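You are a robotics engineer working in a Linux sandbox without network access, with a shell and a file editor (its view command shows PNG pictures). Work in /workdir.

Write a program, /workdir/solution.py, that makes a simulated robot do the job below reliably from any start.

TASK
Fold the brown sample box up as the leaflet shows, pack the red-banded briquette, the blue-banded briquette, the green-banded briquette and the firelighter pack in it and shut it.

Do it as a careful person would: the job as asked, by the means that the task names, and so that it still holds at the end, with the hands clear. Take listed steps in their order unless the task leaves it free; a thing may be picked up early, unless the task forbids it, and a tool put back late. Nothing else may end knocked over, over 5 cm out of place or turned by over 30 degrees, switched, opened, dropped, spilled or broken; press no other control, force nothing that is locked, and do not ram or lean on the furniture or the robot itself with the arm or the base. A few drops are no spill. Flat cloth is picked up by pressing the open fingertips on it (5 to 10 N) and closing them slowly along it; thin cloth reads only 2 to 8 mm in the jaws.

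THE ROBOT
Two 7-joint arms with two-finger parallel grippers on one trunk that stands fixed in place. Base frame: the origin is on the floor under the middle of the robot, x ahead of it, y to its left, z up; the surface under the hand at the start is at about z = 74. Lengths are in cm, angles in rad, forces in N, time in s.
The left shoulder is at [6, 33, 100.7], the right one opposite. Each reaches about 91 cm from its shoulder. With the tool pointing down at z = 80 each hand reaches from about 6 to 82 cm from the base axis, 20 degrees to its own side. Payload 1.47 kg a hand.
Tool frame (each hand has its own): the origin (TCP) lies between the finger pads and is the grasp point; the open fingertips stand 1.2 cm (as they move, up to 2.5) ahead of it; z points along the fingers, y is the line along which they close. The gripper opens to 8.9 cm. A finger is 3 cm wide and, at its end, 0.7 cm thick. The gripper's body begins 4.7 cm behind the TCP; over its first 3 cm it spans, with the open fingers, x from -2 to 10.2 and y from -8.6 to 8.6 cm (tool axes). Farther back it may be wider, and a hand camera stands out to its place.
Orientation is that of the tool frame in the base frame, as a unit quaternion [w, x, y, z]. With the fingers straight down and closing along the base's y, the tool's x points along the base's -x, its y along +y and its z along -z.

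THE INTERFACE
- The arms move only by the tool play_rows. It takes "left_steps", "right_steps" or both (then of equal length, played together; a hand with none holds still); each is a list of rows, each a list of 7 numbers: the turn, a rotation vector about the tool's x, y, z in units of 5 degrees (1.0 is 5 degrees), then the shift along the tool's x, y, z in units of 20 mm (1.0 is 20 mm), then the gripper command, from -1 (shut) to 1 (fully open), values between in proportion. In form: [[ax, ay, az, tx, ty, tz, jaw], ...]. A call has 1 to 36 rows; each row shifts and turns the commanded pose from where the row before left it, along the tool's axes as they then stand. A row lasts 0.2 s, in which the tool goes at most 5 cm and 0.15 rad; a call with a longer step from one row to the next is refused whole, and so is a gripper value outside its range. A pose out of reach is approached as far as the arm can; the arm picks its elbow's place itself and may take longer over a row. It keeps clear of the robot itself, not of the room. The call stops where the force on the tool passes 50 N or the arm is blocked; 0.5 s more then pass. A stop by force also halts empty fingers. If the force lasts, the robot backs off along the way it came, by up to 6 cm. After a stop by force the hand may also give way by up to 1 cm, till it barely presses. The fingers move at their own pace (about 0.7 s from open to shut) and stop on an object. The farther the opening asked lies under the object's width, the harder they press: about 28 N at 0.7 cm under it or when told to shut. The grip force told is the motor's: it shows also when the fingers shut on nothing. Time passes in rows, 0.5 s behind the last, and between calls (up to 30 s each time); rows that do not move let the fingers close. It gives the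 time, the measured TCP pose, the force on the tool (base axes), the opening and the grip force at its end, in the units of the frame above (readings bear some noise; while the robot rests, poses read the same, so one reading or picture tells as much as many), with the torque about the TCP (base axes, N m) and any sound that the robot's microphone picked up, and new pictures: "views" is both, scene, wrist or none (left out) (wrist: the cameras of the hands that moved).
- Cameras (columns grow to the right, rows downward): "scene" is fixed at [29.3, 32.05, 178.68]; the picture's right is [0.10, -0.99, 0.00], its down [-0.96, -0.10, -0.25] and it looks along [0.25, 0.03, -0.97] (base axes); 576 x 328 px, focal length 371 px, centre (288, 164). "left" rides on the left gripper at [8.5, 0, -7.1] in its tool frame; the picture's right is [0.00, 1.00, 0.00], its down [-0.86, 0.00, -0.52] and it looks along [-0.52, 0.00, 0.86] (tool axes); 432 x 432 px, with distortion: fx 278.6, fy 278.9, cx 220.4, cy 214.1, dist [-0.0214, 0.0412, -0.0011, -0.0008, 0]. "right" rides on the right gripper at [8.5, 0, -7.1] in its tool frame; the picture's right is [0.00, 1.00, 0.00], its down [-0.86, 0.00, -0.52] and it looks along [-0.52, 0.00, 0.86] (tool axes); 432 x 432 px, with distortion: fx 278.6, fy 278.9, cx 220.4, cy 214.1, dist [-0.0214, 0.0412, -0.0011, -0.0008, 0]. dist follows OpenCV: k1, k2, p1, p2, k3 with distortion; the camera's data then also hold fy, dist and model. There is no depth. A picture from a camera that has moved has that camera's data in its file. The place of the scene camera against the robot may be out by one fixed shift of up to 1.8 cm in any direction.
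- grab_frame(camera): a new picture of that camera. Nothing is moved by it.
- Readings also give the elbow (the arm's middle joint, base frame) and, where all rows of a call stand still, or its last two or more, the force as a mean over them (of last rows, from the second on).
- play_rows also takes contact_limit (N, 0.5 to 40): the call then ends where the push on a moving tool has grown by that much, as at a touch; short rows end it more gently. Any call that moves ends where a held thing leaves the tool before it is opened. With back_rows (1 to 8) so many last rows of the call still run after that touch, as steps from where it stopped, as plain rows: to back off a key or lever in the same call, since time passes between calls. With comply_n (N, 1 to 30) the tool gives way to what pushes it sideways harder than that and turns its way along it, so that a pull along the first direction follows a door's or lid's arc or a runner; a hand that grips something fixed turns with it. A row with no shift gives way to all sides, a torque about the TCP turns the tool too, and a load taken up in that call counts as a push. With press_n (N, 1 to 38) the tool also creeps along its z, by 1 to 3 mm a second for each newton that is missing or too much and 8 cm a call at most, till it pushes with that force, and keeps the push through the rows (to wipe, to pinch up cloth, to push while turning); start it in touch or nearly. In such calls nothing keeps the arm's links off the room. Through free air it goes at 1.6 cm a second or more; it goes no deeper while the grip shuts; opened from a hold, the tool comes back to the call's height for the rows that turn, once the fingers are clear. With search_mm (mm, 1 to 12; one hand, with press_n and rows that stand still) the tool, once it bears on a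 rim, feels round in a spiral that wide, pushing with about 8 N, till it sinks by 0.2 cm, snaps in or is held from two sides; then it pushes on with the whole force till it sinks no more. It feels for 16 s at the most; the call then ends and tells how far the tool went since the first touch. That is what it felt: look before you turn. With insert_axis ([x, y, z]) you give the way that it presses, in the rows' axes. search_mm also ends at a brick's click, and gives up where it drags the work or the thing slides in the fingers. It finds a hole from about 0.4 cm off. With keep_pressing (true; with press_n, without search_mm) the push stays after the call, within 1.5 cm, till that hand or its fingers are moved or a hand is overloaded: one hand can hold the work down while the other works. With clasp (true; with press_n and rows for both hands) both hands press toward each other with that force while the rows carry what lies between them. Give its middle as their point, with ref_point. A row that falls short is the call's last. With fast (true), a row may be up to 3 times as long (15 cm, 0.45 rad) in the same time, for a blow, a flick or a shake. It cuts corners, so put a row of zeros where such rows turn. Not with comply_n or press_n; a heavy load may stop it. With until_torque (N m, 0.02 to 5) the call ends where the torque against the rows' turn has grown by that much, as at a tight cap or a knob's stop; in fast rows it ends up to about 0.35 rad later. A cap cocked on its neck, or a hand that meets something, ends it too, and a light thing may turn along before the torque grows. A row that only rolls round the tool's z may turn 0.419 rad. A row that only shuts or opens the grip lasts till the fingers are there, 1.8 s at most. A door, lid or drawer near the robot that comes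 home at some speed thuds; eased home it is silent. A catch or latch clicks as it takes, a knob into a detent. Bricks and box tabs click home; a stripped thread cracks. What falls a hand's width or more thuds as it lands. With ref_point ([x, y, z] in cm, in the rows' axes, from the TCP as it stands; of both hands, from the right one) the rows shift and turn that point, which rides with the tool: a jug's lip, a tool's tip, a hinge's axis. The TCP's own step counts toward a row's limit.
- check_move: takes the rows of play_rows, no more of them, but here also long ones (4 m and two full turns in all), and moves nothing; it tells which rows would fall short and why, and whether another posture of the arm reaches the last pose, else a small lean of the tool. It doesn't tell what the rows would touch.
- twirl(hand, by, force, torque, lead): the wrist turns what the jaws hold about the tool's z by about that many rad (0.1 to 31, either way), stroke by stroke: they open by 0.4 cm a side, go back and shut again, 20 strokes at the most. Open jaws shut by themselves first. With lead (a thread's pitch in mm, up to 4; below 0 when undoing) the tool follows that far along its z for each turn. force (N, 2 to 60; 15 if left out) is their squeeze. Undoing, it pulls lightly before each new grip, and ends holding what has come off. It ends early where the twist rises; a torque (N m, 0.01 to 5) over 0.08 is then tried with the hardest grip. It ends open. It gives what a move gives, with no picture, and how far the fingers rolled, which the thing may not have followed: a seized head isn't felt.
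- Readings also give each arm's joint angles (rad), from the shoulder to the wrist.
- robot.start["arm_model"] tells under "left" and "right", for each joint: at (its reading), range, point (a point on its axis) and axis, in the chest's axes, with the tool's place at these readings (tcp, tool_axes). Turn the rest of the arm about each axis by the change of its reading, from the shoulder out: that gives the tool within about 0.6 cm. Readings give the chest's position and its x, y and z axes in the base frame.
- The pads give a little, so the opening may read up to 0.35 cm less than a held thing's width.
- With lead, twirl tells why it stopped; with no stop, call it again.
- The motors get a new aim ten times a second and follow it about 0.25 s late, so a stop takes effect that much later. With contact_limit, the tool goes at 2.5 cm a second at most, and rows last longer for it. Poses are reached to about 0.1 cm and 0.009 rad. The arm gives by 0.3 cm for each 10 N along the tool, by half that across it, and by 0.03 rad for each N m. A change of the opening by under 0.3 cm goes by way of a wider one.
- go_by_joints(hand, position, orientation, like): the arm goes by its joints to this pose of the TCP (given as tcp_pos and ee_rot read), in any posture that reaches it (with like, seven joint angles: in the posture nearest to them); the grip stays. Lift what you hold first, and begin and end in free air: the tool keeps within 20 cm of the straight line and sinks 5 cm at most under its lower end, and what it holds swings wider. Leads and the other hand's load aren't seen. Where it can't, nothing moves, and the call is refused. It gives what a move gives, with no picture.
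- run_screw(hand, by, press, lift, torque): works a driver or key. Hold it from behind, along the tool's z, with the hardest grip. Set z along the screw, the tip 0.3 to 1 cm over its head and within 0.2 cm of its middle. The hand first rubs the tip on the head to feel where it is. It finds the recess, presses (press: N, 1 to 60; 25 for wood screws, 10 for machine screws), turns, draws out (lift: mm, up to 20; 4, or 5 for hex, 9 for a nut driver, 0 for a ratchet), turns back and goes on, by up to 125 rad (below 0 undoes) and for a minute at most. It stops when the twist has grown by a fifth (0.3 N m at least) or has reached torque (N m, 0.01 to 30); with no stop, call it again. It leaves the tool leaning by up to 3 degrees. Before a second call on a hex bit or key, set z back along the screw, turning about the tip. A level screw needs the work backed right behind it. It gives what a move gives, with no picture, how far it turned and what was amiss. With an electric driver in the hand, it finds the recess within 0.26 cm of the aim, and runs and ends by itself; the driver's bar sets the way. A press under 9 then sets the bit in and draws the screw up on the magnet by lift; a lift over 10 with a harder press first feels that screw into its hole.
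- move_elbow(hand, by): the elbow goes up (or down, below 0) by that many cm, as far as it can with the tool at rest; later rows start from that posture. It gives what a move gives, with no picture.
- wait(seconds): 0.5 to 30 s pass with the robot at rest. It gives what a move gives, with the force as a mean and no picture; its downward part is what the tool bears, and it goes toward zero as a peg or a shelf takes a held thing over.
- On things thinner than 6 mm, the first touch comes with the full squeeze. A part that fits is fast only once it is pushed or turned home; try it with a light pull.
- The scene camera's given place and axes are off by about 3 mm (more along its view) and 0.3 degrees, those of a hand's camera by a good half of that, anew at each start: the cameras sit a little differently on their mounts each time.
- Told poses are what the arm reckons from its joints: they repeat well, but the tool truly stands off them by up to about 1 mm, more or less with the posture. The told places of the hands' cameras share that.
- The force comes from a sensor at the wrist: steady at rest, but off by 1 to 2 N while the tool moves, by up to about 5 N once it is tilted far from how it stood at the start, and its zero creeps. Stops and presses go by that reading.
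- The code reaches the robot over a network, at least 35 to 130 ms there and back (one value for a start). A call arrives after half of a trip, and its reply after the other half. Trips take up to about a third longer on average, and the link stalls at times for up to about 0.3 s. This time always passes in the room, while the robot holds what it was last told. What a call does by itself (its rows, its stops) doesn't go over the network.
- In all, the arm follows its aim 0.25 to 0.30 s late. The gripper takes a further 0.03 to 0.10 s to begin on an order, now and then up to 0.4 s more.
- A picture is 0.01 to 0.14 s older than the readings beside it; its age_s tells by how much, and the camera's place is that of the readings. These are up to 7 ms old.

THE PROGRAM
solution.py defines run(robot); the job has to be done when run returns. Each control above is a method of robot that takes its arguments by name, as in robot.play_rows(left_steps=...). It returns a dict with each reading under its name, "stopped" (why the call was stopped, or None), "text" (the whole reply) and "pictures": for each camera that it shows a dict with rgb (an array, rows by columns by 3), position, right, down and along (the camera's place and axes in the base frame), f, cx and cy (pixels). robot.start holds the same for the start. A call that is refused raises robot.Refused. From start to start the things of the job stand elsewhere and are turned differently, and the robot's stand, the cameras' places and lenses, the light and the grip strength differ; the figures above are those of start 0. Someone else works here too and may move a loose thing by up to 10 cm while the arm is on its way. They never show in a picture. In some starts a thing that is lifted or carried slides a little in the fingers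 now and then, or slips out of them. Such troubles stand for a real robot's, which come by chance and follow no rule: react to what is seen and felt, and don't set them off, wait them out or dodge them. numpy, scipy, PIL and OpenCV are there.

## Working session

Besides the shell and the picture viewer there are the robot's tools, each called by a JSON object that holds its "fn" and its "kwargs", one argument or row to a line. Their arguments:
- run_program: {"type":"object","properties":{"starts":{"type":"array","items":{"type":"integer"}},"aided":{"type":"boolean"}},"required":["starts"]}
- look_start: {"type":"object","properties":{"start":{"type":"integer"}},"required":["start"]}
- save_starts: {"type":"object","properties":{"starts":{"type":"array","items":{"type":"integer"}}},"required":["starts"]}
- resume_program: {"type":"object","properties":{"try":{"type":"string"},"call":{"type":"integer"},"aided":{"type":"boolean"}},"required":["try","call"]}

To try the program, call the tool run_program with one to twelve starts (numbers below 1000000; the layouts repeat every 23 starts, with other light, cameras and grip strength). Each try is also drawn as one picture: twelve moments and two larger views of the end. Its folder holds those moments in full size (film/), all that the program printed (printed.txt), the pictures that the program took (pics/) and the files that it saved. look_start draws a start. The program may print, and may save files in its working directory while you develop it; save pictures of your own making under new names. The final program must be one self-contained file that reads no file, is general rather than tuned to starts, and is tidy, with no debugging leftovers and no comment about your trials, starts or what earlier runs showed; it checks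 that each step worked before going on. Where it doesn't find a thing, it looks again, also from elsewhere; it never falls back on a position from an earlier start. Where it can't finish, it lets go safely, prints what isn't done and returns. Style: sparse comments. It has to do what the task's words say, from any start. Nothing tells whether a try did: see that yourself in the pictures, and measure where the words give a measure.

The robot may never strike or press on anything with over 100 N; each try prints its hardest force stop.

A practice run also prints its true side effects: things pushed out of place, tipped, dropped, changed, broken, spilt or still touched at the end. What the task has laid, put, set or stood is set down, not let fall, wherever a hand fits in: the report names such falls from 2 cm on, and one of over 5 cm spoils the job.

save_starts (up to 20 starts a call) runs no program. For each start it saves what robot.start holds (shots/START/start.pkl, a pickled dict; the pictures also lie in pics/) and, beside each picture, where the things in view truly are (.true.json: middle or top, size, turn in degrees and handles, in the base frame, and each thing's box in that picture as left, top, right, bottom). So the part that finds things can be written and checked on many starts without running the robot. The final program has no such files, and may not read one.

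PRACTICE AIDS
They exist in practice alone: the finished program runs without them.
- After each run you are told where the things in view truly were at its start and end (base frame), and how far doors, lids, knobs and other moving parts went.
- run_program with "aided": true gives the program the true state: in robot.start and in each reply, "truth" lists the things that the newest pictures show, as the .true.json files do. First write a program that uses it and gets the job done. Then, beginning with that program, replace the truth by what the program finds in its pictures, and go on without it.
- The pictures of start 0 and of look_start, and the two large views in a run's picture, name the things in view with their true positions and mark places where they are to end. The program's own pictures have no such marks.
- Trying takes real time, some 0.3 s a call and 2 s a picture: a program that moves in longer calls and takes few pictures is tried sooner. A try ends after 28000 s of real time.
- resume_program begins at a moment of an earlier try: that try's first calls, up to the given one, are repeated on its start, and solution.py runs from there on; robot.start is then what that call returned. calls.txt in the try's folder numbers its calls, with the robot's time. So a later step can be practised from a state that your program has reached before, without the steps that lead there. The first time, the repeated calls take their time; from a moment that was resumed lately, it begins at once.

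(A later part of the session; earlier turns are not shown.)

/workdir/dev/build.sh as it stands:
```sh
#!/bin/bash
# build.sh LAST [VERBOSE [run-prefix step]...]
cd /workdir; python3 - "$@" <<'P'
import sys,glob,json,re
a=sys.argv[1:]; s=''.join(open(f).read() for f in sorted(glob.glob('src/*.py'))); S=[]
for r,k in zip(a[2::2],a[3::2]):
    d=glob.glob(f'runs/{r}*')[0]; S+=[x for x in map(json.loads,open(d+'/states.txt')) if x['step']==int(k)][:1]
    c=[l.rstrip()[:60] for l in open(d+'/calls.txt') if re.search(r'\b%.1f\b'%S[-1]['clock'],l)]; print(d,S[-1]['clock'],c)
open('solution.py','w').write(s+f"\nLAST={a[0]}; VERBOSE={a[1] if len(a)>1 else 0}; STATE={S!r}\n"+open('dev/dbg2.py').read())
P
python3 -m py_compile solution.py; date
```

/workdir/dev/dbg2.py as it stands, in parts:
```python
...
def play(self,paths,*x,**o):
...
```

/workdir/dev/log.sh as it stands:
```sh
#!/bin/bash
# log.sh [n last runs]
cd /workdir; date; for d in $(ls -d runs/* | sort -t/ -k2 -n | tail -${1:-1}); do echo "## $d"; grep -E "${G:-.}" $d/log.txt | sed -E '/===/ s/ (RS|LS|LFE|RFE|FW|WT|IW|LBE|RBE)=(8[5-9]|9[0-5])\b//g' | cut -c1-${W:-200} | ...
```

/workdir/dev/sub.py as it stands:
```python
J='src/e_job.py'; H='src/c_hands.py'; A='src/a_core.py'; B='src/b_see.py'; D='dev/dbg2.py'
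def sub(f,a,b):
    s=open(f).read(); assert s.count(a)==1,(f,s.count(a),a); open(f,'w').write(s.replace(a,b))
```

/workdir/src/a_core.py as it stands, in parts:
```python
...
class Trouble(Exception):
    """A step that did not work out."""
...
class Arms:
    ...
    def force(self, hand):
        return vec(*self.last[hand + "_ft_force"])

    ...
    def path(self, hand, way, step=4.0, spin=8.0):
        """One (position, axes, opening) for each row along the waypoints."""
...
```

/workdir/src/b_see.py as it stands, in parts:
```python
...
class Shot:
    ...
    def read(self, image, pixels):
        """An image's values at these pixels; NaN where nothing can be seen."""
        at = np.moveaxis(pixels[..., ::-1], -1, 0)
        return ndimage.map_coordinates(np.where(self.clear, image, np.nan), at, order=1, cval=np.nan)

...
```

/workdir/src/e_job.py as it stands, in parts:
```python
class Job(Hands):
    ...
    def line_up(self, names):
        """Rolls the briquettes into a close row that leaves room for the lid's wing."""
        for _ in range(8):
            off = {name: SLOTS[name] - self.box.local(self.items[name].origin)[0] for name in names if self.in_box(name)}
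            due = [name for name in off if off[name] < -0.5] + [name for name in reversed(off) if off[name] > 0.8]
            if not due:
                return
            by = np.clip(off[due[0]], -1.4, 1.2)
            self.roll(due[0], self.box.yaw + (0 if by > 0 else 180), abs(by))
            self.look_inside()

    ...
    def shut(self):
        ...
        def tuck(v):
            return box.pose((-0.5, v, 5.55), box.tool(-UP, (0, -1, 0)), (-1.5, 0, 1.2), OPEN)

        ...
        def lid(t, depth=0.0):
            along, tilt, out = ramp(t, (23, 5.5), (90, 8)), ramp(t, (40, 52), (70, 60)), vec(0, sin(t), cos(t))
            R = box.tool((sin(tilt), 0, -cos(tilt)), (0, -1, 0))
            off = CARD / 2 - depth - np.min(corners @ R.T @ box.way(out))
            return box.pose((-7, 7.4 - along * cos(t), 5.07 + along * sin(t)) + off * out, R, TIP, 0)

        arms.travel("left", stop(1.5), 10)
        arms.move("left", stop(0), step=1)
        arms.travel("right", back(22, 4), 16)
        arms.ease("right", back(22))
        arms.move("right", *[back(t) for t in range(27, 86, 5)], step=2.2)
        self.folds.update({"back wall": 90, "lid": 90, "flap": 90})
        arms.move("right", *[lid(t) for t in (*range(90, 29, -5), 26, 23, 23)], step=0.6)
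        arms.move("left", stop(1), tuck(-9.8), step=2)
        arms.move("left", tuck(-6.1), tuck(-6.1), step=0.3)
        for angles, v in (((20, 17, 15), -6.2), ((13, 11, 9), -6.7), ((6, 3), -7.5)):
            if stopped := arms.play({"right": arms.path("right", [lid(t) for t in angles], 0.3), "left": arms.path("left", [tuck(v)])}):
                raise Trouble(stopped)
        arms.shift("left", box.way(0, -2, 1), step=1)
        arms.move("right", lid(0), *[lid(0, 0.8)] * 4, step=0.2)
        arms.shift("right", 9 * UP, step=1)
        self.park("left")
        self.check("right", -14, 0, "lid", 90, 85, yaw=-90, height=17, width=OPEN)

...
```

{"fn": "resume_program", "kwargs": {
  "try": "050_start24",
  "call": 383,
  "aided": true
}}

```text
start 24: the program ran to its end; ended at 1017 s after 165 calls; force stops 0; side effects: none; picture: runs/051_start24/film.png
truly, at the start (base frame, cm): brown sample box middle [43.4, 14.3, 74.1], turned -88.0 degrees; red-banded briquette middle [45.7, 33.5, 75.7], turned -168.0 degrees; brown sample box inside top [43.6, 14.3, 74.3], turned -88.0 degrees; blue-banded briquette middle [41.9, 40.3, 75.7], turned 3.0 degrees; green-banded briquette middle [55.8, 43.3, 75.7], turned -123.0 degrees; firelighter pack middle [69.2, 38.3, 75.3], turned -142.0 degrees; brown sample box right side middle [44.0, 1.7, 74.1], turned to 0.0 degrees (shut 90.0, open 0.0); brown sample box right front ear middle [34.0, 1.3, 74.1], turned to -0.0 degrees (shut 90.0, open 0.0); brown sample box front wall middle [33.6, 13.9, 74.1], turned to -0.0 degrees (shut 90.0, open 0.0); brown sample box wall top middle [30.8, 13.8, 74.1], turned to -0.0 degrees (shut 90.0, open 0.0); brown sample box right back ear middle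 [53.8, 2.1, 74.1], turned to 0.0 degrees (shut 90.0, open 0.0); brown sample box inner wall middle [28.0, 13.7, 74.1], turned to -0.0 degrees (shut 90.0, open 0.0); brown sample box back wall middle [53.3, 14.7, 74.1], turned to -0.0 degrees (shut 90.0, open 0.0); brown sample box left side middle [42.9, 26.9, 74.1], turned to 0.0 degrees (shut 90.0, open 0.0); brown sample box left front ear middle [32.9, 26.5, 74.1], turned to -0.0 degrees (shut 90.0, open 0.0); brown sample box left back ear middle [52.7, 27.3, 74.1], turned to 0.0 degrees (shut 90.0, open 0.0)
truly, at the end (base frame, cm): brown sample box middle [49.7, 8.3, 74.1], turned 91.0 degrees; red-banded briquette middle [49.9, 1.5, 76.1], turned -179.0 degrees; brown sample box inside top [49.5, 8.3, 74.3], turned 91.0 degrees; blue-banded briquette middle [49.5, 5.4, 76.1], turned 1.0 degrees; green-banded briquette middle [49.4, 9.1, 76.1], turned -179.0 degrees; firelighter pack middle [49.8, 14.4, 75.6], turned -179.0 degrees; folded green t-shirt middle [60.7, -27.0, 77.1], turned -89.0 degrees; brown sample box left lid wing middle [49.4, -1.3, 77.3], turned to 90.7 degrees (shut 90.0, open 0.0); brown sample box left side middle [49.8, -1.8, 76.6], turned to 89.6 degrees (shut 90.0, open 0.0); brown sample box left back ear middle [42.7, 0.8, 76.6], turned to 89.9 degrees (shut 90.0, open 0.0); folded green t-shirt middle [61.0, -26.5, 75.0], turned -91.0 degrees; brown sample box right lid wing middle [49.1, 18.0, 77.3], turned to 90.5 degrees (shut 90.0, open 0.0); brown sample box right side middle [49.5, 18.5, 76.6], turned to 89.6 degrees (shut 90.0, open 0.0); brown sample box lid middle [48.9, 8.3, 79.2], turned to 91.6 degrees (shut 90.0, open 0.0); brown sample box back wall middle [42.1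, 8.2, 76.6], turned to 87.4 degrees (shut 90.0, open 0.0); brown sample box right back ear middle [42.5, 15.6, 76.6], turned to 89.9 degrees (shut 90.0, open 0.0)
truly, parts that move: brown sample box right side turns from 90 (shut) to 0 (open) degrees: 0 at the start, 0 to 161.1 on the way, 89.6 at the end; brown sample box right front ear turns from 90 (shut) to 0 (open) degrees: -0 at the start, -78.7 to 148.2 on the way, 89.6 at the end; brown sample box front wall turns from 90 (shut) to 0 (open) degrees: -0 at the start, -0.3 to 90.6 on the way, 89.4 at the end; brown sample box wall top turns from 90 (shut) to 0 (open) degrees: -0 at the start, -0 to 96.5 on the way, 86.3 at the end; brown sample box right back ear turns from 90 (shut) to 0 (open) degrees: 0 at the start, -78.7 to 168.9 on the way, 89.9 at the end; brown sample box inner wall turns from 90 (shut) to 0 (open) degrees: -0 at the start, -0 to 110.1 on the way, 92.9 at the end; brown sample box back wall turns from 90 (shut) to 0 (open) degrees: -0 at the start, -0 to 87.4 on the way, 87.4 at the end; brown sample box left side turns from 90 (shut) to 0 (open) degrees: 0 at the start, 0 to 161.3 on the way, 89.6 at the end
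```

```bash
cd /workdir && G='===|Trouble|items|MOVED|>> [^s]|held|roll|shut' W=150 T=120 dev/log.sh 1
```

```text
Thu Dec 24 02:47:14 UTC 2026
## runs/051_start24
723s === 18 packing the red-banded briquette box(49.9,8.4,90) BW=33 lF[ 1 -2 13]
736s   items red[ 0.3 -0.   2. ] blu[ 0.2 -0.  -1. ]
761s   items red[0.3 0.  2. ]@[-6.6 -0. ]
761s === 19 packing the blue-banded briquette box(49.7,8.2,90) BW=33 LW=91 RW=90
766s   items blu[ 0.2  0.  -1. ]
791s   items red[0.3 0.  2. ]@[-6.8 -0. ] blu[0.2 0.1 0. ]@[-1.5  0.3]
801s     roll:830 l w3.0 STOP box(49.7,8.2,90)
802s     roll:832 l w3.0 box(49.7,8.2,90) lF[0 1 4]
805s    MOVED blue-banded briquette [49.4, 6.8, 76.0] [49.4, 5.6, 76.1]
805s     roll:833 l w3.0 box(49.7,8.2,90) lF[0 1 4]
806s     roll:835 l w3.0 box(49.7,8.2,90)
807s     roll:836 l w3.0 box(49.7,8.2,90)
814s   items red[0.3 0.3 4. ]@[-7.  -0.1] blu[-0.2 -0.2 -6. ]@[-3.3  0.3]
814s === 20 packing the green-banded briquette box(49.7,8.2,90) BW=33 FLAP=60 LW=91 RW=90
821s   items gre[0.2 0.  1. ]
846s   items red[0.2 0.3 2. ]@[-7.2 -0. ] blu[-0.2 -0.2 -6. ]@[-3.5  0.3] gre[0.2 0.1 0. ]@[1.8 0.3]
856s     roll:830 l w3.0 STOP box(49.7,8.2,90)
857s     roll:832 l w3.0 box(49.7,8.2,90) lF[0 1 4]
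860s     roll:833 l w3.0 box(49.7,8.2,90) lF[-1  0  3]
861s     roll:835 l w3.0 box(49.7,8.2,90)
862s     roll:836 l w3.0 box(49.7,8.2,90)
869s   items red[0.3 0.3 2. ]@[-7.2 -0. ] blu[ -0.3  -0.2 -16. ]@[-3.6  0.3] gre[-0.3 -0.1 -1. ]@[0.8 0.4]
878s     roll:830 l w3.0 STOP box(49.7,8.2,90)
880s     roll:832 l w3.0 box(49.7,8.2,90) lF[-1  1  4]
882s     roll:833 l w3.0 box(49.7,8.2,90) lF[0 0 2]
883s     roll:835 l w3.0 box(49.7,8.2,90)
884s     roll:836 l w3.0 box(49.7,8.2,90)
891s   items red[0.3 0.  2. ]@[-7.  0.] blu[ 0.1 -0.2 20. ]@[-2.4  0.2] gre[ -0.1  -0.  -10. ]@[1.  0.3]
891s === 21 packing the firelighter pack box(49.7,8.2,90) BW=33 FLAP=60 LW=91 RW=90
898s   items fir[ 0.4  0.  -1.1]
   >> stopped in row 5 (left hand): the held thing left the tool; the commanded pose is now the measured one []
Trouble: stopped in row 5 (left hand): the held thing left the tool; the commanded pose is now the measured one
928s   items fir[-0.4 -0.3  0. ]
932s   items fir[0.5 0.1 0. ]
956s   items red[0.2 0.1 4. ]@[-7. -0.] blu[ 0.1  0.  14. ]@[-2.9  0.2] gre[ -0.1   0.  -11. ]@[0.7 0.3] fir[-0.5  0.2  0. ]@[6.4 0.1]
956s === 22 shutting the lid box(49.7,8.2,90) BW=33 FLAP=60 LW=91 RW=90
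959s   items red[0.2 0.1 4. ]@[-7.  -0.1] blu[ 0.1  0.  14. ]@[-2.9  0.2] gre[ -0.1   0.  -11. ]@[0.7 0.3] fir[-0.5  0.2  0. ]@[6.4 0.1]
964s     shut:1295 l w8.9 box(49.6,8.2,90)
971s     shut:1297 r w0.0 box(49.5,8.3,90) rF[-2  1 -1]
974s     shut:1298 r w0.0 box(49.5,8.3,90) LID=4
980s     shut:1300 r w0.0 box(49.6,8.3,90) LID=65 rF[0 1 2]
982s     shut:1301 l w8.9 box(49.6,8.3,90) rF[-1  1  1]
986s     shut:1302 l w8.8 box(49.6,8.3,91) FLAP=102 lF[-1 -2 -1] rF[-1  3  3]
987s     shut:1304 r w0.0+l w8.8 box(49.6,8.3,91) LID=72 rF[0 2 3]
988s     shut:1304 r w0.0+l w8.9 box(49.6,8.3,91) LID=79 FLAP=97 rF[-1  1  2]
990s     shut:1304 r w0.0+l w8.9 box(49.6,8.3,91) LID=86 FLAP=94 rF[0 2 2]
991s     shut:1306 l w8.9 box(49.6,8.3,91) rF[0 1 2]
994s     shut:1307 r w0.0 box(49.7,8.3,91) LID=92 FLAP=88 rF[-3  5 13]
996s     shut:1308 r w0.0 box(49.7,8.3,91)
1009s === DONE box(49.7,8.3,91) BW=87 LID=92 FLAP=88 LW=91 RW=90
```

```bash
cd /workdir && python3 - <<'P'
exec(open('dev/sub.py').read())
sub(J,'if off[name] > 0.8]','if off[name] > 1.0]')
sub(J,'''26, 23, 23)], step=0.6)''','''26, 23, 23)], step=0.6, contact_limit=15)''')
sub(J,'''            if stopped := arms.play({"right": arms.path("right", [lid(t) for t in angles], 0.3), "left": arms.path("left", [tuck(v)])}):
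                raise Trouble(stopped)
''','''            paths = {"right": arms.path("right", [lid(t) for t in angles], 0.3), "left": arms.path("left", [tuck(v)])}
            if arms.play(paths) or np.linalg.norm(arms.force("right")) > 16:
                raise Trouble("the lid is caught")
''')
P
rm -rf tmp/src_051; cp -r src tmp/src_051; dev/build.sh 22 0
```

```text
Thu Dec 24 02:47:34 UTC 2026
```

{"fn": "run_program", "kwargs": {
  "starts": [232,233,234,235,236,237,238,240,243,246],
  "aided": true
}}

```text
start 232: the program ran to its end; ended at 988 s after 534 calls; force stops 0; side effects: none; picture: runs/052_start232/film.png
truly, at the start (base frame, cm): brown sample box middle [52.2, 15.7, 74.1], turned -70.0 degrees; red-banded briquette middle [39.8, 41.2, 75.7], turned -179.0 degrees; brown sample box inside top [52.4, 15.8, 74.3], turned -70.0 degrees; blue-banded briquette middle [51.2, 45.8, 75.7], turned -114.0 degrees; green-banded briquette middle [55.3, 37.3, 75.7], turned -2.0 degrees; firelighter pack middle [69.2, 44.4, 75.3], turned 160.0 degrees; brown sample box right front ear middle [47.1, 0.5, 74.1], turned to -0.0 degrees (shut 90.0, open 0.0); brown sample box right side middle [56.5, 3.9, 74.1], turned to 0.0 degrees (shut 90.0, open 0.0); brown sample box front wall middle [42.9, 12.3, 74.1], turned to -0.0 degrees (shut 90.0, open 0.0); brown sample box wall top middle [40.3, 11.4, 74.1], turned to -0.0 degrees (shut 90.0, open 0.0); brown sample box inner wall middle [37.7, 10.4, 74.1], turned to -0.0 degrees (shut 90.0, open 0.0); brown sample box right back ear middle [65.8, 7.3, 74.1], turned to 0.0 degrees (shut 90.0, open 0.0); brown sample box back wall middle [61.5, 19.1, 74.1], turned to -0.0 degrees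 (shut 90.0, open 0.0); folded green t-shirt middle [60.7, -22.0, 77.1], turned -89.0 degrees; brown sample box left front ear middle [38.5, 24.1, 74.1], turned to -0.0 degrees (shut 90.0, open 0.0); folded green t-shirt middle [61.0, -21.6, 75.0], turned -91.0 degrees
truly, at the end (base frame, cm): brown sample box middle [49.8, 13.6, 74.1], turned 91.0 degrees; red-banded briquette middle [50.0, 7.2, 76.0], turned -178.0 degrees; brown sample box inside top [49.6, 13.6, 74.3], turned 91.0 degrees; blue-banded briquette middle [49.9, 10.7, 76.0], turned -178.0 degrees; green-banded briquette middle [49.6, 14.4, 76.1], turned 2.0 degrees; firelighter pack middle [49.8, 19.6, 75.6], turned -179.0 degrees; folded green t-shirt middle [60.7, -22.0, 77.1], turned -89.0 degrees; brown sample box left lid wing middle [49.5, 3.9, 77.3], turned to 90.4 degrees (shut 90.0, open 0.0); brown sample box left side middle [49.9, 3.4, 76.6], turned to 89.6 degrees (shut 90.0, open 0.0); brown sample box left back ear middle [42.8, 6.1, 76.6], turned to 90.6 degrees (shut 90.0, open 0.0); folded green t-shirt middle [61.0, -21.6, 75.0], turned -91.0 degrees; brown sample box right lid wing middle [49.3, 23.3, 77.3], turned to 90.5 degrees (shut 90.0, open 0.0); brown sample box right side middle [49.7, 23.7, 76.6], turned to 89.7 degrees (shut 90.0, open 0.0); brown sample box right back ear middle [42.7, 20.9, 76.6], turned to 90.6 degrees (shut 90.0, open 0.0); brown sample box lid middle [49.1, 13.6, 79.2], turned to 91.5 degrees (shut 90.0, open 0.0); brown sample box back wall middle [42.3, 13.5, 76.6], turned to 87.5 degrees (shut 90.0, open 0.0)
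truly, parts that move: brown sample box right front ear turns from 90 (shut) to 0 (open) degrees: -0 at the start, -78.7 to 146.9 on the way, 89.6 at the end; brown sample box right side turns from 90 (shut) to 0 (open) degrees: 0 at the start, 0 to 161.1 on the way, 89.7 at the end; brown sample box front wall turns from 90 (shut) to 0 (open) degrees: -0 at the start, -0.1 to 90.5 on the way, 89.4 at the end; brown sample box wall top turns from 90 (shut) to 0 (open) degrees: -0 at the start, -0 to 97 on the way, 85.5 at the end; brown sample box inner wall turns from 90 (shut) to 0 (open) degrees: -0 at the start, -0 to 108.9 on the way, 93.6 at the end; brown sample box right back ear turns from 90 (shut) to 0 (open) degrees: 0 at the start, -78.7 to 168.6 on the way, 90.6 at the end; brown sample box back wall turns from 90 (shut) to 0 (open) degrees: -0 at the start, -0.1 to 87.5 on the way, 87.5 at the end; brown sample box left front ear turns from 90 (shut) to 0 (open) degrees: -0 at the start, -78.9 to 142 on the way, 89.6 at the end

start 233: the program ran to its end; ended at 972 s after 560 calls; force stops 0; side effects: none; picture: runs/052_start233/film.png
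truly, at the start (base frame, cm): brown sample box middle [57.8, 9.8, 74.1], turned -63.0 degrees; red-banded briquette middle [65.9, 44.3, 75.7], turned -70.0 degrees; brown sample box inside top [58.0, 9.9, 74.3], turned -63.0 degrees; blue-banded briquette middle [48.4, 53.2, 75.7], turned -37.0 degrees; green-banded briquette middle [39.6, 32.9, 75.7], turned 89.0 degrees; firelighter pack middle [47.4, 31.1, 75.3], turned 115.0 degrees; brown sample box wall top middle [46.6, 4.0, 74.1], turned to -0.0 degrees (shut 90.0, open 0.0); brown sample box inner wall middle [44.1, 2.7, 74.1], turned to -0.0 degrees (shut 90.0, open 0.0); brown sample box front wall middle [49.0, 5.3, 74.1], turned to -0.0 degrees (shut 90.0, open 0.0); brown sample box right front ear middle [54.7, -6.0, 74.1], turned to -0.0 degrees (shut 90.0, open 0.0); brown sample box left front ear middle [43.1, 16.4, 74.1], turned to -0.0 degrees (shut 90.0, open 0.0); brown sample box right side middle [63.6, -1.4, 74.1], turned to 0.0 degrees (shut 90.0, open 0.0); brown sample box left side middle [52.0, 21.0, 74.1], turned to 0.0 degrees (shut 90.0, open 0.0); brown sample box back wall middle [66.6, 14.4, 74.1], turned to -0.0 degrees (shut 90.0, open 0.0); brown sample box right back ear middle [72.3, 3.2, 74.1], turned to 0.0 degrees (shut 90.0, open 0.0); brown sample box left back ear middle [60.7, 25.5, 74.1], turned to 0.0 degrees (shut 90.0, open 0.0)
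truly, at the end (base frame, cm): brown sample box middle [49.5, 8.6, 74.1], turned 91.0 degrees; red-banded briquette middle [49.4, 1.8, 76.0], turned 1.0 degrees; brown sample box inside top [49.3, 8.6, 74.3], turned 91.0 degrees; blue-banded briquette middle [49.3, 5.3, 76.0], turned 1.0 degrees; green-banded briquette middle [49.5, 8.9, 76.1], turned -179.0 degrees; firelighter pack middle [49.7, 14.2, 75.6], turned -179.0 degrees; folded green t-shirt middle [60.7, -27.0, 77.1], turned -89.0 degrees; brown sample box left lid wing middle [49.2, -1.1, 77.3], turned to 90.3 degrees (shut 90.0, open 0.0); brown sample box left side middle [49.6, -1.5, 76.6], turned to 89.6 degrees (shut 90.0, open 0.0); brown sample box left back ear middle [42.5, 1.1, 76.6], turned to 90.3 degrees (shut 90.0, open 0.0); folded green t-shirt middle [61.0, -26.5, 75.0], turned -91.0 degrees; brown sample box right lid wing middle [49.0, 18.3, 77.3], turned to 90.6 degrees (shut 90.0, open 0.0); brown sample box right side middle [49.3, 18.8, 76.6], turned to 89.6 degrees (shut 90.0, open 0.0); brown sample box lid middle [48.8, 8.6, 79.2], turned to 91.7 degrees (shut 90.0, open 0.0); brown sample box right back ear middle [42.3, 15.9, 76.6], turned to 90.4 degrees (shut 90.0, open 0.0); brown sample box back wall middle [41.9, 8.5, 76.6], turned to 87.4 degrees (shut 90.0, open 0.0)
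truly, parts that move: brown sample box wall top turns from 90 (shut) to 0 (open) degrees: -0 at the start, -0 to 97.3 on the way, 84.5 at the end; brown sample box inner wall turns from 90 (shut) to 0 (open) degrees: -0 at the start, -0 to 105.5 on the way, 94.6 at the end; brown sample box front wall turns from 90 (shut) to 0 (open) degrees: -0 at the start, -0.3 to 90.5 on the way, 89.4 at the end; brown sample box right front ear turns from 90 (shut) to 0 (open) degrees: -0 at the start, -78.6 to 142.9 on the way, 89.6 at the end; brown sample box left front ear turns from 90 (shut) to 0 (open) degrees: -0 at the start, -78.8 to 142.5 on the way, 89.6 at the end; brown sample box right side turns from 90 (shut) to 0 (open) degrees: 0 at the start, 0 to 161 on the way, 89.6 at the end; brown sample box left side turns from 90 (shut) to 0 (open) degrees: 0 at the start, 0 to 161.4 on the way, 89.6 at the end; brown sample box back wall turns from 90 (shut) to 0 (open) degrees: -0 at the start, -0.1 to 87.4 on the way, 87.4 at the end

start 234: the program ran to its end; ended at 1133 s after 639 calls; force stops 0; side effects: none; picture: runs/052_start234/film.png
truly, at the start (base frame, cm): brown sample box middle [53.1, 6.2, 74.1], turned -108.0 degrees; red-banded briquette middle [47.2, 29.7, 75.7], turned -3.0 degrees; brown sample box inside top [53.2, 6.2, 74.3], turned -108.0 degrees; blue-banded briquette middle [40.9, 45.5, 75.7], turned 52.0 degrees; green-banded briquette middle [63.8, 30.6, 75.7], turned -13.0 degrees; firelighter pack middle [50.7, 43.2, 75.3], turned 96.0 degrees; brown sample box front wall middle [43.6, 9.2, 74.1], turned to -0.0 degrees (shut 90.0, open 0.0); brown sample box wall top middle [41.0, 10.1, 74.1], turned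 to -0.0 degrees (shut 90.0, open 0.0); brown sample box inner wall middle [38.4, 10.9, 74.1], turned to 0.0 degrees (shut 90.0, open 0.0); brown sample box right front ear middle [39.7, -2.8, 74.1], turned to -0.0 degrees (shut 90.0, open 0.0); brown sample box right side middle [49.2, -5.8, 74.1], turned to 0.0 degrees (shut 90.0, open 0.0); brown sample box left front ear middle [47.4, 21.2, 74.1], turned to -0.0 degrees (shut 90.0, open 0.0); brown sample box back wall middle [62.5, 3.2, 74.1], turned to -0.0 degrees (shut 90.0, open 0.0); brown sample box left side middle [56.9, 18.2, 74.1], turned to 0.0 degrees (shut 90.0, open 0.0); brown sample box right back ear middle [58.6, -8.8, 74.1], turned to 0.0 degrees (shut 90.0, open 0.0); brown sample box left back ear middle [66.2, 15.2, 74.1], turned to 0.0 degrees (shut 90.0, open 0.0)
truly, at the end (base frame, cm): brown sample box middle [49.6, 8.9, 74.1], turned 91.0 degrees; red-banded briquette middle [49.7, 2.4, 76.0], turned 0.0 degrees; brown sample box inside top [49.4, 8.9, 74.3], turned 91.0 degrees; blue-banded briquette middle [49.5, 5.9, 76.0], turned 0.0 degrees; green-banded briquette middle [49.5, 9.4, 76.0], turned 1.0 degrees; firelighter pack middle [49.9, 14.7, 75.6], turned 0.0 degrees; folded green t-shirt middle [60.7, -27.0, 77.1], turned -89.0 degrees; brown sample box left lid wing middle [49.3, -0.8, 77.3], turned to 90.5 degrees (shut 90.0, open 0.0); brown sample box left side middle [49.7, -1.3, 76.6], turned to 89.6 degrees (shut 90.0, open 0.0); brown sample box left back ear middle [42.6, 1.4, 76.6], turned to 89.9 degrees (shut 90.0, open 0.0); folded green t-shirt middle [61.0, -26.6, 75.0], turned -91.0 degrees; brown sample box right lid wing middle [49.1, 18.6, 77.3], turned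 to 90.6 degrees (shut 90.0, open 0.0); brown sample box right side middle [49.5, 19.1, 76.6], turned to 89.5 degrees (shut 90.0, open 0.0); brown sample box right back ear middle [42.4, 16.2, 76.6], turned to 89.9 degrees (shut 90.0, open 0.0); brown sample box lid middle [48.9, 8.9, 79.1], turned to 91.9 degrees (shut 90.0, open 0.0); brown sample box back wall middle [42.1, 8.8, 76.6], turned to 87.4 degrees (shut 90.0, open 0.0)
truly, parts that move: brown sample box front wall turns from 90 (shut) to 0 (open) degrees: -0 at the start, -0.3 to 90.6 on the way, 89.4 at the end; brown sample box wall top turns from 90 (shut) to 0 (open) degrees: -0 at the start, -0 to 96.9 on the way, 85.1 at the end; brown sample box inner wall turns from 90 (shut) to 0 (open) degrees: 0 at the start, 0 to 110.4 on the way, 94 at the end; brown sample box right front ear turns from 90 (shut) to 0 (open) degrees: -0 at the start, -78.7 to 147.1 on the way, 89.6 at the end; brown sample box right side turns from 90 (shut) to 0 (open) degrees: 0 at the start, 0 to 161.1 on the way, 89.5 at the end; brown sample box left front ear turns from 90 (shut) to 0 (open) degrees: -0 at the start, -78.9 to 144.1 on the way, 89.6 at the end; brown sample box back wall turns from 90 (shut) to 0 (open) degrees: -0 at the start, -0.1 to 87.4 on the way, 87.4 at the end; brown sample box left side turns from 90 (shut) to 0 (open) degrees: 0 at the start, 0 to 161.5 on the way, 89.6 at the end

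start 235: the program ran to its end; ended at 1041 s after 577 calls; force stops 0; side effects: none; picture: runs/052_start235/film.png
truly, at the start (base frame, cm): brown sample box middle [53.7, 6.8, 74.1], turned -96.0 degrees; red-banded briquette middle [41.2, 46.7, 75.7], turned 137.0 degrees; brown sample box inside top [53.8, 6.8, 74.3], turned -96.0 degrees; blue-banded briquette middle [70.8, 41.6, 75.7], turned -82.0 degrees; green-banded briquette middle [52.3, 36.7, 75.7], turned 144.0 degrees; firelighter pack middle [62.9, 47.1, 75.3], turned -75.0 degrees; brown sample box front wall middle [43.8, 7.8, 74.1], turned to -0.0 degrees (shut 90.0, open 0.0); brown sample box wall top middle [41.1, 8.1, 74.1], turned to -0.0 degrees (shut 90.0, open 0.0); brown sample box right front ear middle [42.5, -4.7, 74.1], turned to -0.0 degrees (shut 90.0, open 0.0); brown sample box inner wall middle [38.3, 8.3, 74.1], turned to -0.0 degrees (shut 90.0, open 0.0); brown sample box right side middle [52.4, -5.7, 74.1], turned to 0.0 degrees (shut 90.0, open 0.0); brown sample box back wall middle [63.5, 5.8, 74.1], turned to -0.0 degrees (shut 90.0, open 0.0); brown sample box left front ear middle [45.0, 20.3, 74.1], turned to -0.0 degrees (shut 90.0, open 0.0); brown sample box right back ear middle [62.2, -6.7, 74.1], turned to 0.0 degrees (shut 90.0, open 0.0); brown sample box left side middle [54.9, 19.4, 74.1], turned to 0.0 degrees (shut 90.0, open 0.0); brown sample box left back ear middle [64.7, 18.4, 74.1], turned to 0.0 degrees (shut 90.0, open 0.0)
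truly, at the end (base frame, cm): brown sample box middle [49.4, 8.4, 74.1], turned 90.0 degrees; red-banded briquette middle [49.6, 1.5, 76.1], turned -179.0 degrees; brown sample box inside top [49.2, 8.4, 74.3], turned 90.0 degrees; blue-banded briquette middle [49.5, 5.1, 76.1], turned 1.0 degrees; green-banded briquette middle [49.3, 9.1, 76.1], turned -179.0 degrees; firelighter pack middle [49.5, 14.5, 75.6], turned 1.0 degrees; folded green t-shirt middle [60.7, -27.0, 77.1], turned -89.0 degrees; brown sample box left lid wing middle [49.1, -1.3, 77.3], turned to 90.3 degrees (shut 90.0, open 0.0); brown sample box left side middle [49.5, -1.7, 76.6], turned to 89.6 degrees (shut 90.0, open 0.0); brown sample box left back ear middle [42.4, 0.9, 76.6], turned to 90.0 degrees (shut 90.0, open 0.0); folded green t-shirt middle [61.0, -26.6, 75.0], turned -91.0 degrees; brown sample box right lid wing middle [48.9, 18.1, 77.3], turned to 90.9 degrees (shut 90.0, open 0.0); brown sample box right side middle [49.3, 18.6, 76.6], turned to 89.6 degrees (shut 90.0, open 0.0); brown sample box lid middle [48.7, 8.4, 79.1], turned to 91.8 degrees (shut 90.0, open 0.0); brown sample box right back ear middle [42.2, 15.8, 76.6], turned to 90.0 degrees (shut 90.0, open 0.0); brown sample box back wall middle [41.9, 8.4, 76.6], turned to 87.4 degrees (shut 90.0, open 0.0)
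truly, parts that move: brown sample box front wall turns from 90 (shut) to 0 (open) degrees: -0 at the start, -0.2 to 90.6 on the way, 89.4 at the end; brown sample box wall top turns from 90 (shut) to 0 (open) degrees: -0 at the start, -0 to 98.1 on the way, 85.2 at the end; brown sample box right front ear turns from 90 (shut) to 0 (open) degrees: -0 at the start, -78.6 to 143.4 on the way, 89.6 at the end; brown sample box inner wall turns from 90 (shut) to 0 (open) degrees: -0 at the start, -0 to 108.9 on the way, 93.9 at the end; brown sample box right side turns from 90 (shut) to 0 (open) degrees: 0 at the start, 0 to 161 on the way, 89.6 at the end; brown sample box back wall turns from 90 (shut) to 0 (open) degrees: -0 at the start, -0.1 to 87.4 on the way, 87.4 at the end; brown sample box left front ear turns from 90 (shut) to 0 (open) degrees: -0 at the start, -78.9 to 144.9 on the way, 89.6 at the end; brown sample box right back ear turns from 90 (shut) to 0 (open) degrees: 0 at the start, -78.5 to 168.3 on the way, 90 at the end

start 236: the program ran to its end; ended at 664 s after 395 calls; force stops 0; side effects: none; picture: runs/052_start236/film.png
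truly, at the start (base frame, cm): brown sample box middle [47.6, 15.9, 74.1], turned -111.0 degrees; red-banded briquette middle [41.8, 37.1, 75.7], turned 142.0 degrees; brown sample box inside top [47.8, 15.9, 74.3], turned -111.0 degrees; blue-banded briquette middle [53.6, 53.5, 75.7], turned 2.0 degrees; green-banded briquette middle [62.2, 59.4, 75.7], turned 178.0 degrees; firelighter pack middle [62.1, 40.7, 75.3], turned -23.0 degrees; brown sample box right front ear middle [33.8, 7.7, 74.1], turned to -0.0 degrees (shut 90.0, open 0.0); brown sample box right side middle [43.1, 4.2, 74.1], turned to 0.0 degrees (shut 90.0, open 0.0); brown sample box left front ear middle [42.7, 31.3, 74.1], turned to -0.0 degrees (shut 90.0, open 0.0); brown sample box front wall middle [38.4, 19.5, 74.1], turned to -0.0 degrees (shut 90.0, open 0.0); brown sample box wall top middle [35.8, 20.4, 74.1], turned to -0.0 degrees (shut 90.0, open 0.0); brown sample box right back ear middle [52.3, 0.7, 74.1], turned to 0.0 degrees (shut 90.0, open 0.0); brown sample box inner wall middle [33.2, 21.4, 74.1], turned to -0.0 degrees (shut 90.0, open 0.0); brown sample box left side middle [52.1, 27.7, 74.1], turned to 0.0 degrees (shut 90.0, open 0.0); brown sample box back wall middle [56.8, 12.4, 74.1], turned to -0.0 degrees (shut 90.0, open 0.0); brown sample box right lid wing middle [61.8, -1.8, 74.1], turned to 0.0 degrees (shut 90.0, open 0.0)
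truly, at the end (base frame, cm): brown sample box middle [47.6, 13.9, 74.1], turned -90.0 degrees; red-banded briquette middle [41.6, 44.1, 75.7], turned -180.0 degrees; brown sample box inside top [47.7, 13.9, 74.3], turned -90.0 degrees; blue-banded briquette middle [53.6, 53.5, 75.7], turned 2.0 degrees; green-banded briquette middle [62.2, 59.4, 75.7], turned 178.0 degrees; firelighter pack middle [62.1, 40.7, 75.3], turned -23.0 degrees; brown sample box right front ear middle [38.0, 1.9, 76.3], turned to -32.0 degrees (shut 90.0, open 0.0); brown sample box right side middle [47.6, 3.4, 76.6], turned to 81.3 degrees (shut 90.0, open 0.0); folded green t-shirt middle [60.7, -22.0, 77.1], turned -89.0 degrees; folded green t-shirt middle [61.0, -21.5, 75.0], turned -91.0 degrees; brown sample box right back ear middle [54.6, 6.1, 77.0], turned to 89.9 degrees (shut 90.0, open 0.0); brown sample box left side middle [47.6, 24.1, 76.6], turned to 89.7 degrees (shut 90.0, open 0.0); brown sample box left front ear middle [39.8, 21.2, 76.6], turned to 76.6 degrees (shut 90.0, open 0.0); brown sample box front wall middle [37.7, 13.9, 74.2], turned to 0.0 degrees (shut 90.0, open 0.0); brown sample box wall top middle [34.9, 13.9, 74.2], turned to -0.0 degrees (shut 90.0, open 0.0); brown sample box inner wall middle [32.2, 13.9, 74.1], turned to -0.0 degrees (shut 90.0, open 0.0)
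truly, parts that move: brown sample box right front ear turns from 90 (shut) to 0 (open) degrees: -0 at the start, -78.3 to -0 on the way, -32 at the end; brown sample box right side turns from 90 (shut) to 0 (open) degrees: 0 at the start, 0 to 161 on the way, 81.3 at the end; brown sample box left front ear turns from 90 (shut) to 0 (open) degrees: -0 at the start, -78.9 to 142.3 on the way, 76.6 at the end; brown sample box front wall turns from 90 (shut) to 0 (open) degrees: -0 at the start, -0.3 to 0.2 on the way, 0 at the end; brown sample box wall top turns from 90 (shut) to 0 (open) degrees: -0 at the start, -0 to -0 on the way, -0 at the end; brown sample box right back ear turns from 90 (shut) to 0 (open) degrees: 0 at the start, -78.3 to 157.1 on the way, 89.9 at the end; brown sample box inner wall turns from 90 (shut) to 0 (open) degrees: -0 at the start, -0 to -0 on the way, -0 at the end; brown sample box left side turns from 90 (shut) to 0 (open) degrees: 0 at the start, 0 to 161.4 on the way, 89.7 at the end

start 237: the program ran to its end; ended at 1072 s after 598 calls; force stops 0; side effects: none; picture: runs/052_start237/film.png
truly, at the start (base frame, cm): brown sample box middle [53.3, 24.1, 74.1], turned -57.0 degrees; red-banded briquette middle [42.2, 57.7, 75.7], turned 113.0 degrees; brown sample box inside top [53.4, 24.2, 74.3], turned -57.0 degrees; blue-banded briquette middle [57.1, 50.9, 75.7], turned 162.0 degrees; green-banded briquette middle [42.1, 45.2, 75.7], turned -94.0 degrees; firelighter pack middle [69.5, 56.7, 75.3], turned 10.0 degrees; brown sample box right front ear middle [51.7, 8.1, 74.1], turned to -0.0 degrees (shut 90.0, open 0.0); brown sample box inner wall middle [40.3, 15.7, 74.1], turned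 to -0.0 degrees (shut 90.0, open 0.0); brown sample box wall top middle [42.6, 17.2, 74.1], turned to -0.0 degrees (shut 90.0, open 0.0); brown sample box front wall middle [45.0, 18.7, 74.1], turned to -0.0 degrees (shut 90.0, open 0.0); brown sample box right side middle [60.1, 13.5, 74.1], turned to 0.0 degrees (shut 90.0, open 0.0); folded green t-shirt middle [60.7, -17.0, 77.1], turned -89.0 degrees; folded green t-shirt middle [61.0, -16.6, 75.0], turned -91.0 degrees; brown sample box left front ear middle [38.0, 29.2, 74.1], turned to -0.0 degrees (shut 90.0, open 0.0); brown sample box right back ear middle [68.4, 18.9, 74.1], turned to 0.0 degrees (shut 90.0, open 0.0); brown sample box left side middle [46.4, 34.7, 74.1], turned to 0.0 degrees (shut 90.0, open 0.0)
truly, at the end (base frame, cm): brown sample box middle [49.5, 18.6, 74.1], turned 90.0 degrees; red-banded briquette middle [49.6, 11.8, 76.1], turned 1.0 degrees; brown sample box inside top [49.3, 18.6, 74.3], turned 90.0 degrees; blue-banded briquette middle [49.4, 15.4, 76.1], turned -179.0 degrees; green-banded briquette middle [49.5, 18.9, 76.1], turned -179.0 degrees; firelighter pack middle [49.6, 24.3, 75.6], turned 1.0 degrees; folded green t-shirt middle [60.7, -17.0, 77.1], turned -89.0 degrees; brown sample box left lid wing middle [49.1, 8.9, 77.3], turned to 90.2 degrees (shut 90.0, open 0.0); brown sample box left side middle [49.5, 8.4, 76.6], turned to 89.6 degrees (shut 90.0, open 0.0); brown sample box left back ear middle [42.4, 11.1, 76.6], turned to 89.9 degrees (shut 90.0, open 0.0); folded green t-shirt middle [61.0, -16.6, 75.0], turned -91.0 degrees; brown sample box right lid wing middle [49.0, 28.3, 77.3], turned to 90.7 degrees (shut 90.0, open 0.0); brown sample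 box right side middle [49.4, 28.8, 76.6], turned to 89.6 degrees (shut 90.0, open 0.0); brown sample box right back ear middle [42.3, 26.0, 76.6], turned to 89.8 degrees (shut 90.0, open 0.0); brown sample box lid middle [48.7, 18.6, 79.2], turned to 91.7 degrees (shut 90.0, open 0.0); brown sample box back wall middle [41.9, 18.6, 76.6], turned to 87.4 degrees (shut 90.0, open 0.0)
truly, parts that move: brown sample box right front ear turns from 90 (shut) to 0 (open) degrees: -0 at the start, -77.7 to 144.1 on the way, 89.6 at the end; brown sample box inner wall turns from 90 (shut) to 0 (open) degrees: -0 at the start, -0 to 105.3 on the way, 93.9 at the end; brown sample box wall top turns from 90 (shut) to 0 (open) degrees: -0 at the start, -0 to 97.3 on the way, 85.3 at the end; brown sample box front wall turns from 90 (shut) to 0 (open) degrees: -0 at the start, -0.2 to 90.6 on the way, 89.4 at the end; brown sample box right side turns from 90 (shut) to 0 (open) degrees: 0 at the start, 0 to 160.8 on the way, 89.6 at the end; brown sample box left front ear turns from 90 (shut) to 0 (open) degrees: -0 at the start, -78.9 to 146 on the way, 89.6 at the end; brown sample box right back ear turns from 90 (shut) to 0 (open) degrees: 0 at the start, -77.7 to 168.7 on the way, 89.8 at the end; brown sample box left side turns from 90 (shut) to 0 (open) degrees: 0 at the start, 0 to 161.4 on the way, 89.6 at the end

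start 238: the program ran to its end; ended at 1065 s after 571 calls; force stops 0; side effects: none; picture: runs/052_start238/film.png
truly, at the start (base frame, cm): brown sample box middle [54.7, 13.2, 74.1], turned -125.0 degrees; red-banded briquette middle [42.4, 40.1, 75.7], turned 172.0 degrees; brown sample box inside top [54.9, 13.2, 74.3], turned -125.0 degrees; blue-banded briquette middle [44.6, 49.5, 75.7], turned 17.0 degrees; green-banded briquette middle [62.6, 56.6, 75.7], turned 106.0 degrees; firelighter pack middle [66.1, 43.1, 75.3], turned -90.0 degrees; brown sample box right front ear middle [39.3, 8.7, 74.1], turned to -0.0 degrees (shut 90.0, open 0.0); brown sample box right side middle [47.5, 2.9, 74.1], turned to 0.0 degrees (shut 90.0, open 0.0); brown sample box front wall middle [46.6, 18.9, 74.1], turned to -0.0 degrees (shut 90.0, open 0.0); brown sample box wall top middle [44.4, 20.5, 74.1], turned to 0.0 degrees (shut 90.0, open 0.0); brown sample box inner wall middle [42.1, 22.1, 74.1], turned to 0.0 degrees (shut 90.0, open 0.0); brown sample box right back ear middle [55.5, -2.7, 74.1], turned to 0.0 degrees (shut 90.0, open 0.0); brown sample box back wall middle [62.8, 7.6, 74.1], turned to 0.0 degrees (shut 90.0, open 0.0); brown sample box left front ear middle [53.8, 29.3, 74.1], turned to -0.0 degrees (shut 90.0, open 0.0); brown sample box left side middle [62.0, 23.6, 74.1], turned to 0.0 degrees (shut 90.0, open 0.0); brown sample box right lid wing middle [64.0, -7.4, 74.1], turned to 0.0 degrees (shut 90.0, open 0.0)
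truly, at the end (base frame, cm): brown sample box middle [49.5, 13.7, 74.1], turned 90.0 degrees; red-banded briquette middle [49.6, 6.8, 76.1], turned 180.0 degrees; brown sample box inside top [49.3, 13.7, 74.3], turned 90.0 degrees; blue-banded briquette middle [49.4, 10.2, 76.1], turned 0.0 degrees; green-banded briquette middle [49.6, 14.4, 76.1], turned 0.0 degrees; firelighter pack middle [49.4, 19.7, 75.6], turned -180.0 degrees; folded green t-shirt middle [60.7, -22.0, 77.1], turned -89.0 degrees; brown sample box left lid wing middle [49.1, 4.0, 77.3], turned to 91.5 degrees (shut 90.0, open 0.0); brown sample box left side middle [49.5, 3.5, 76.6], turned to 89.6 degrees (shut 90.0, open 0.0); brown sample box left back ear middle [42.4, 6.3, 76.6], turned to 89.4 degrees (shut 90.0, open 0.0); folded green t-shirt middle [61.0, -21.6, 75.0], turned -91.0 degrees; brown sample box right lid wing middle [49.1, 23.3, 77.3], turned to 91.2 degrees (shut 90.0, open 0.0); brown sample box right side middle [49.5, 23.8, 76.6], turned to 89.6 degrees (shut 90.0, open 0.0); brown sample box right back ear middle [42.4, 21.1, 76.6], turned to 89.4 degrees (shut 90.0, open 0.0); brown sample box lid middle [48.8, 13.7, 79.1], turned to 91.9 degrees (shut 90.0, open 0.0); brown sample box back wall middle [42.0, 13.7, 76.6], turned to 87.4 degrees (shut 90.0, open 0.0)
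truly, parts that move: brown sample box right front ear turns from 90 (shut) to 0 (open) degrees: -0 at the start, -78.3 to 145.9 on the way, 89.6 at the end; brown sample box right side turns from 90 (shut) to 0 (open) degrees: 0 at the start, 0 to 160.9 on the way, 89.6 at the end; brown sample box front wall turns from 90 (shut) to 0 (open) degrees: -0 at the start, -0.5 to 90.6 on the way, 89.4 at the end; brown sample box wall top turns from 90 (shut) to 0 (open) degrees: 0 at the start, 0 to 97.3 on the way, 86.2 at the end; brown sample box inner wall turns from 90 (shut) to 0 (open) degrees: 0 at the start, 0 to 106.8 on the way, 92.9 at the end; brown sample box right back ear turns from 90 (shut) to 0 (open) degrees: 0 at the start, -78.3 to 167.8 on the way, 89.4 at the end; brown sample box back wall turns from 90 (shut) to 0 (open) degrees: 0 at the start, -0.1 to 87.4 on the way, 87.4 at the end; brown sample box left front ear turns from 90 (shut) to 0 (open) degrees: -0 at the start, -78.9 to 145.9 on the way, 89.6 at the end

start 240: the program ran to its end; ended at 1340 s after 762 calls; force stops 0; side effects: none; picture: runs/052_start240/film.png
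truly, at the start (base frame, cm): brown sample box middle [56.3, 20.0, 74.1], turned 102.0 degrees; red-banded briquette middle [51.5, 64.4, 75.7], turned 103.0 degrees; brown sample box inside top [56.1, 20.0, 74.3], turned 102.0 degrees; blue-banded briquette middle [42.8, 47.6, 75.7], turned 103.0 degrees; green-banded briquette middle [52.4, 47.2, 75.7], turned -72.0 degrees; firelighter pack middle [62.8, 53.4, 75.3], turned 173.0 degrees; brown sample box left back ear middle [49.3, 5.7, 74.1], turned to 0.0 degrees (shut 90.0, open 0.0); brown sample box left lid wing middle [39.6, 4.6, 74.1], turned to 0.0 degrees (shut 90.0, open 0.0); brown sample box left side middle [58.9, 7.7, 74.1], turned to 0.0 degrees (shut 90.0, open 0.0); brown sample box back wall middle [46.6, 18.0, 74.1], turned to -0.0 degrees (shut 90.0, open 0.0); brown sample box lid middle [37.5, 16.0, 74.1], turned to -0.0 degrees (shut 90.0, open 0.0); folded green t-shirt middle [60.7, -17.0, 77.1], turned -89.0 degrees; brown sample box right back ear middle [44.0, 30.3, 74.1], turned to 0.0 degrees (shut 90.0, open 0.0); folded green t-shirt middle [61.0, -16.6, 75.0], turned -91.0 degrees; brown sample box right side middle [53.6, 32.4, 74.1], turned to 0.0 degrees (shut 90.0, open 0.0); brown sample box lid flap middle [28.8, 14.1, 74.1], turned to -0.0 degrees (shut 90.0, open 0.0)
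truly, at the end (base frame, cm): brown sample box middle [49.4, 18.5, 74.1], turned 90.0 degrees; red-banded briquette middle [49.3, 12.0, 76.0], turned 1.0 degrees; brown sample box inside top [49.2, 18.5, 74.3], turned 90.0 degrees; blue-banded briquette middle [49.3, 15.5, 76.1], turned 1.0 degrees; green-banded briquette middle [49.3, 19.2, 76.1], turned 1.0 degrees; firelighter pack middle [49.5, 24.6, 75.6], turned -180.0 degrees; folded green t-shirt middle [60.7, -17.0, 77.1], turned -89.0 degrees; brown sample box left lid wing middle [49.1, 8.7, 77.2], turned to 88.6 degrees (shut 90.0, open 0.0); brown sample box left side middle [49.5, 8.3, 76.6], turned to 89.6 degrees (shut 90.0, open 0.0); brown sample box left back ear middle [42.5, 11.0, 76.6], turned to 91.1 degrees (shut 90.0, open 0.0); folded green t-shirt middle [61.0, -16.6, 75.0], turned -91.0 degrees; brown sample box right lid wing middle [48.9, 28.2, 77.2], turned to 89.6 degrees (shut 90.0, open 0.0); brown sample box right side middle [49.3, 28.6, 76.6], turned to 89.6 degrees (shut 90.0, open 0.0); brown sample box right back ear middle [42.3, 25.8, 76.6], turned to 91.2 degrees (shut 90.0, open 0.0); brown sample box lid middle [48.7, 18.5, 79.1], turned to 92.0 degrees (shut 90.0, open 0.0); brown sample box back wall middle [41.9, 18.4, 76.6], turned to 87.6 degrees (shut 90.0, open 0.0)
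truly, parts that move: brown sample box left back ear turns from 90 (shut) to 0 (open) degrees: 0 at the start, -78.9 to 168.3 on the way, 91.1 at the end; brown sample box left lid wing turns from 90 (shut) to 0 (open) degrees: 0 at the start, 0 to 162.9 on the way, 88.6 at the end; brown sample box left side turns from 90 (shut) to 0 (open) degrees: 0 at the start, 0 to 161.3 on the way, 89.6 at the end; brown sample box back wall turns from 90 (shut) to 0 (open) degrees: -0 at the start, -0.1 to 90.6 on the way, 87.6 at the end; brown sample box lid turns from 90 (shut) to 0 (open) degrees: -0 at the start, -2.2 to 92.1 on the way, 92 at the end; brown sample box right back ear turns from 90 (shut) to 0 (open) degrees: 0 at the start, -77.4 to 168.6 on the way, 91.2 at the end; brown sample box right side turns from 90 (shut) to 0 (open) degrees: 0 at the start, 0 to 160.7 on the way, 89.6 at the end; brown sample box lid flap turns from 90 (shut) to 0 (open) degrees: -0 at the start, -0 to 140.4 on the way, 87.7 at the end

start 243: the program ran to its end; ended at 944 s after 521 calls; force stops 0; side effects: none; picture: runs/052_start243/film.png
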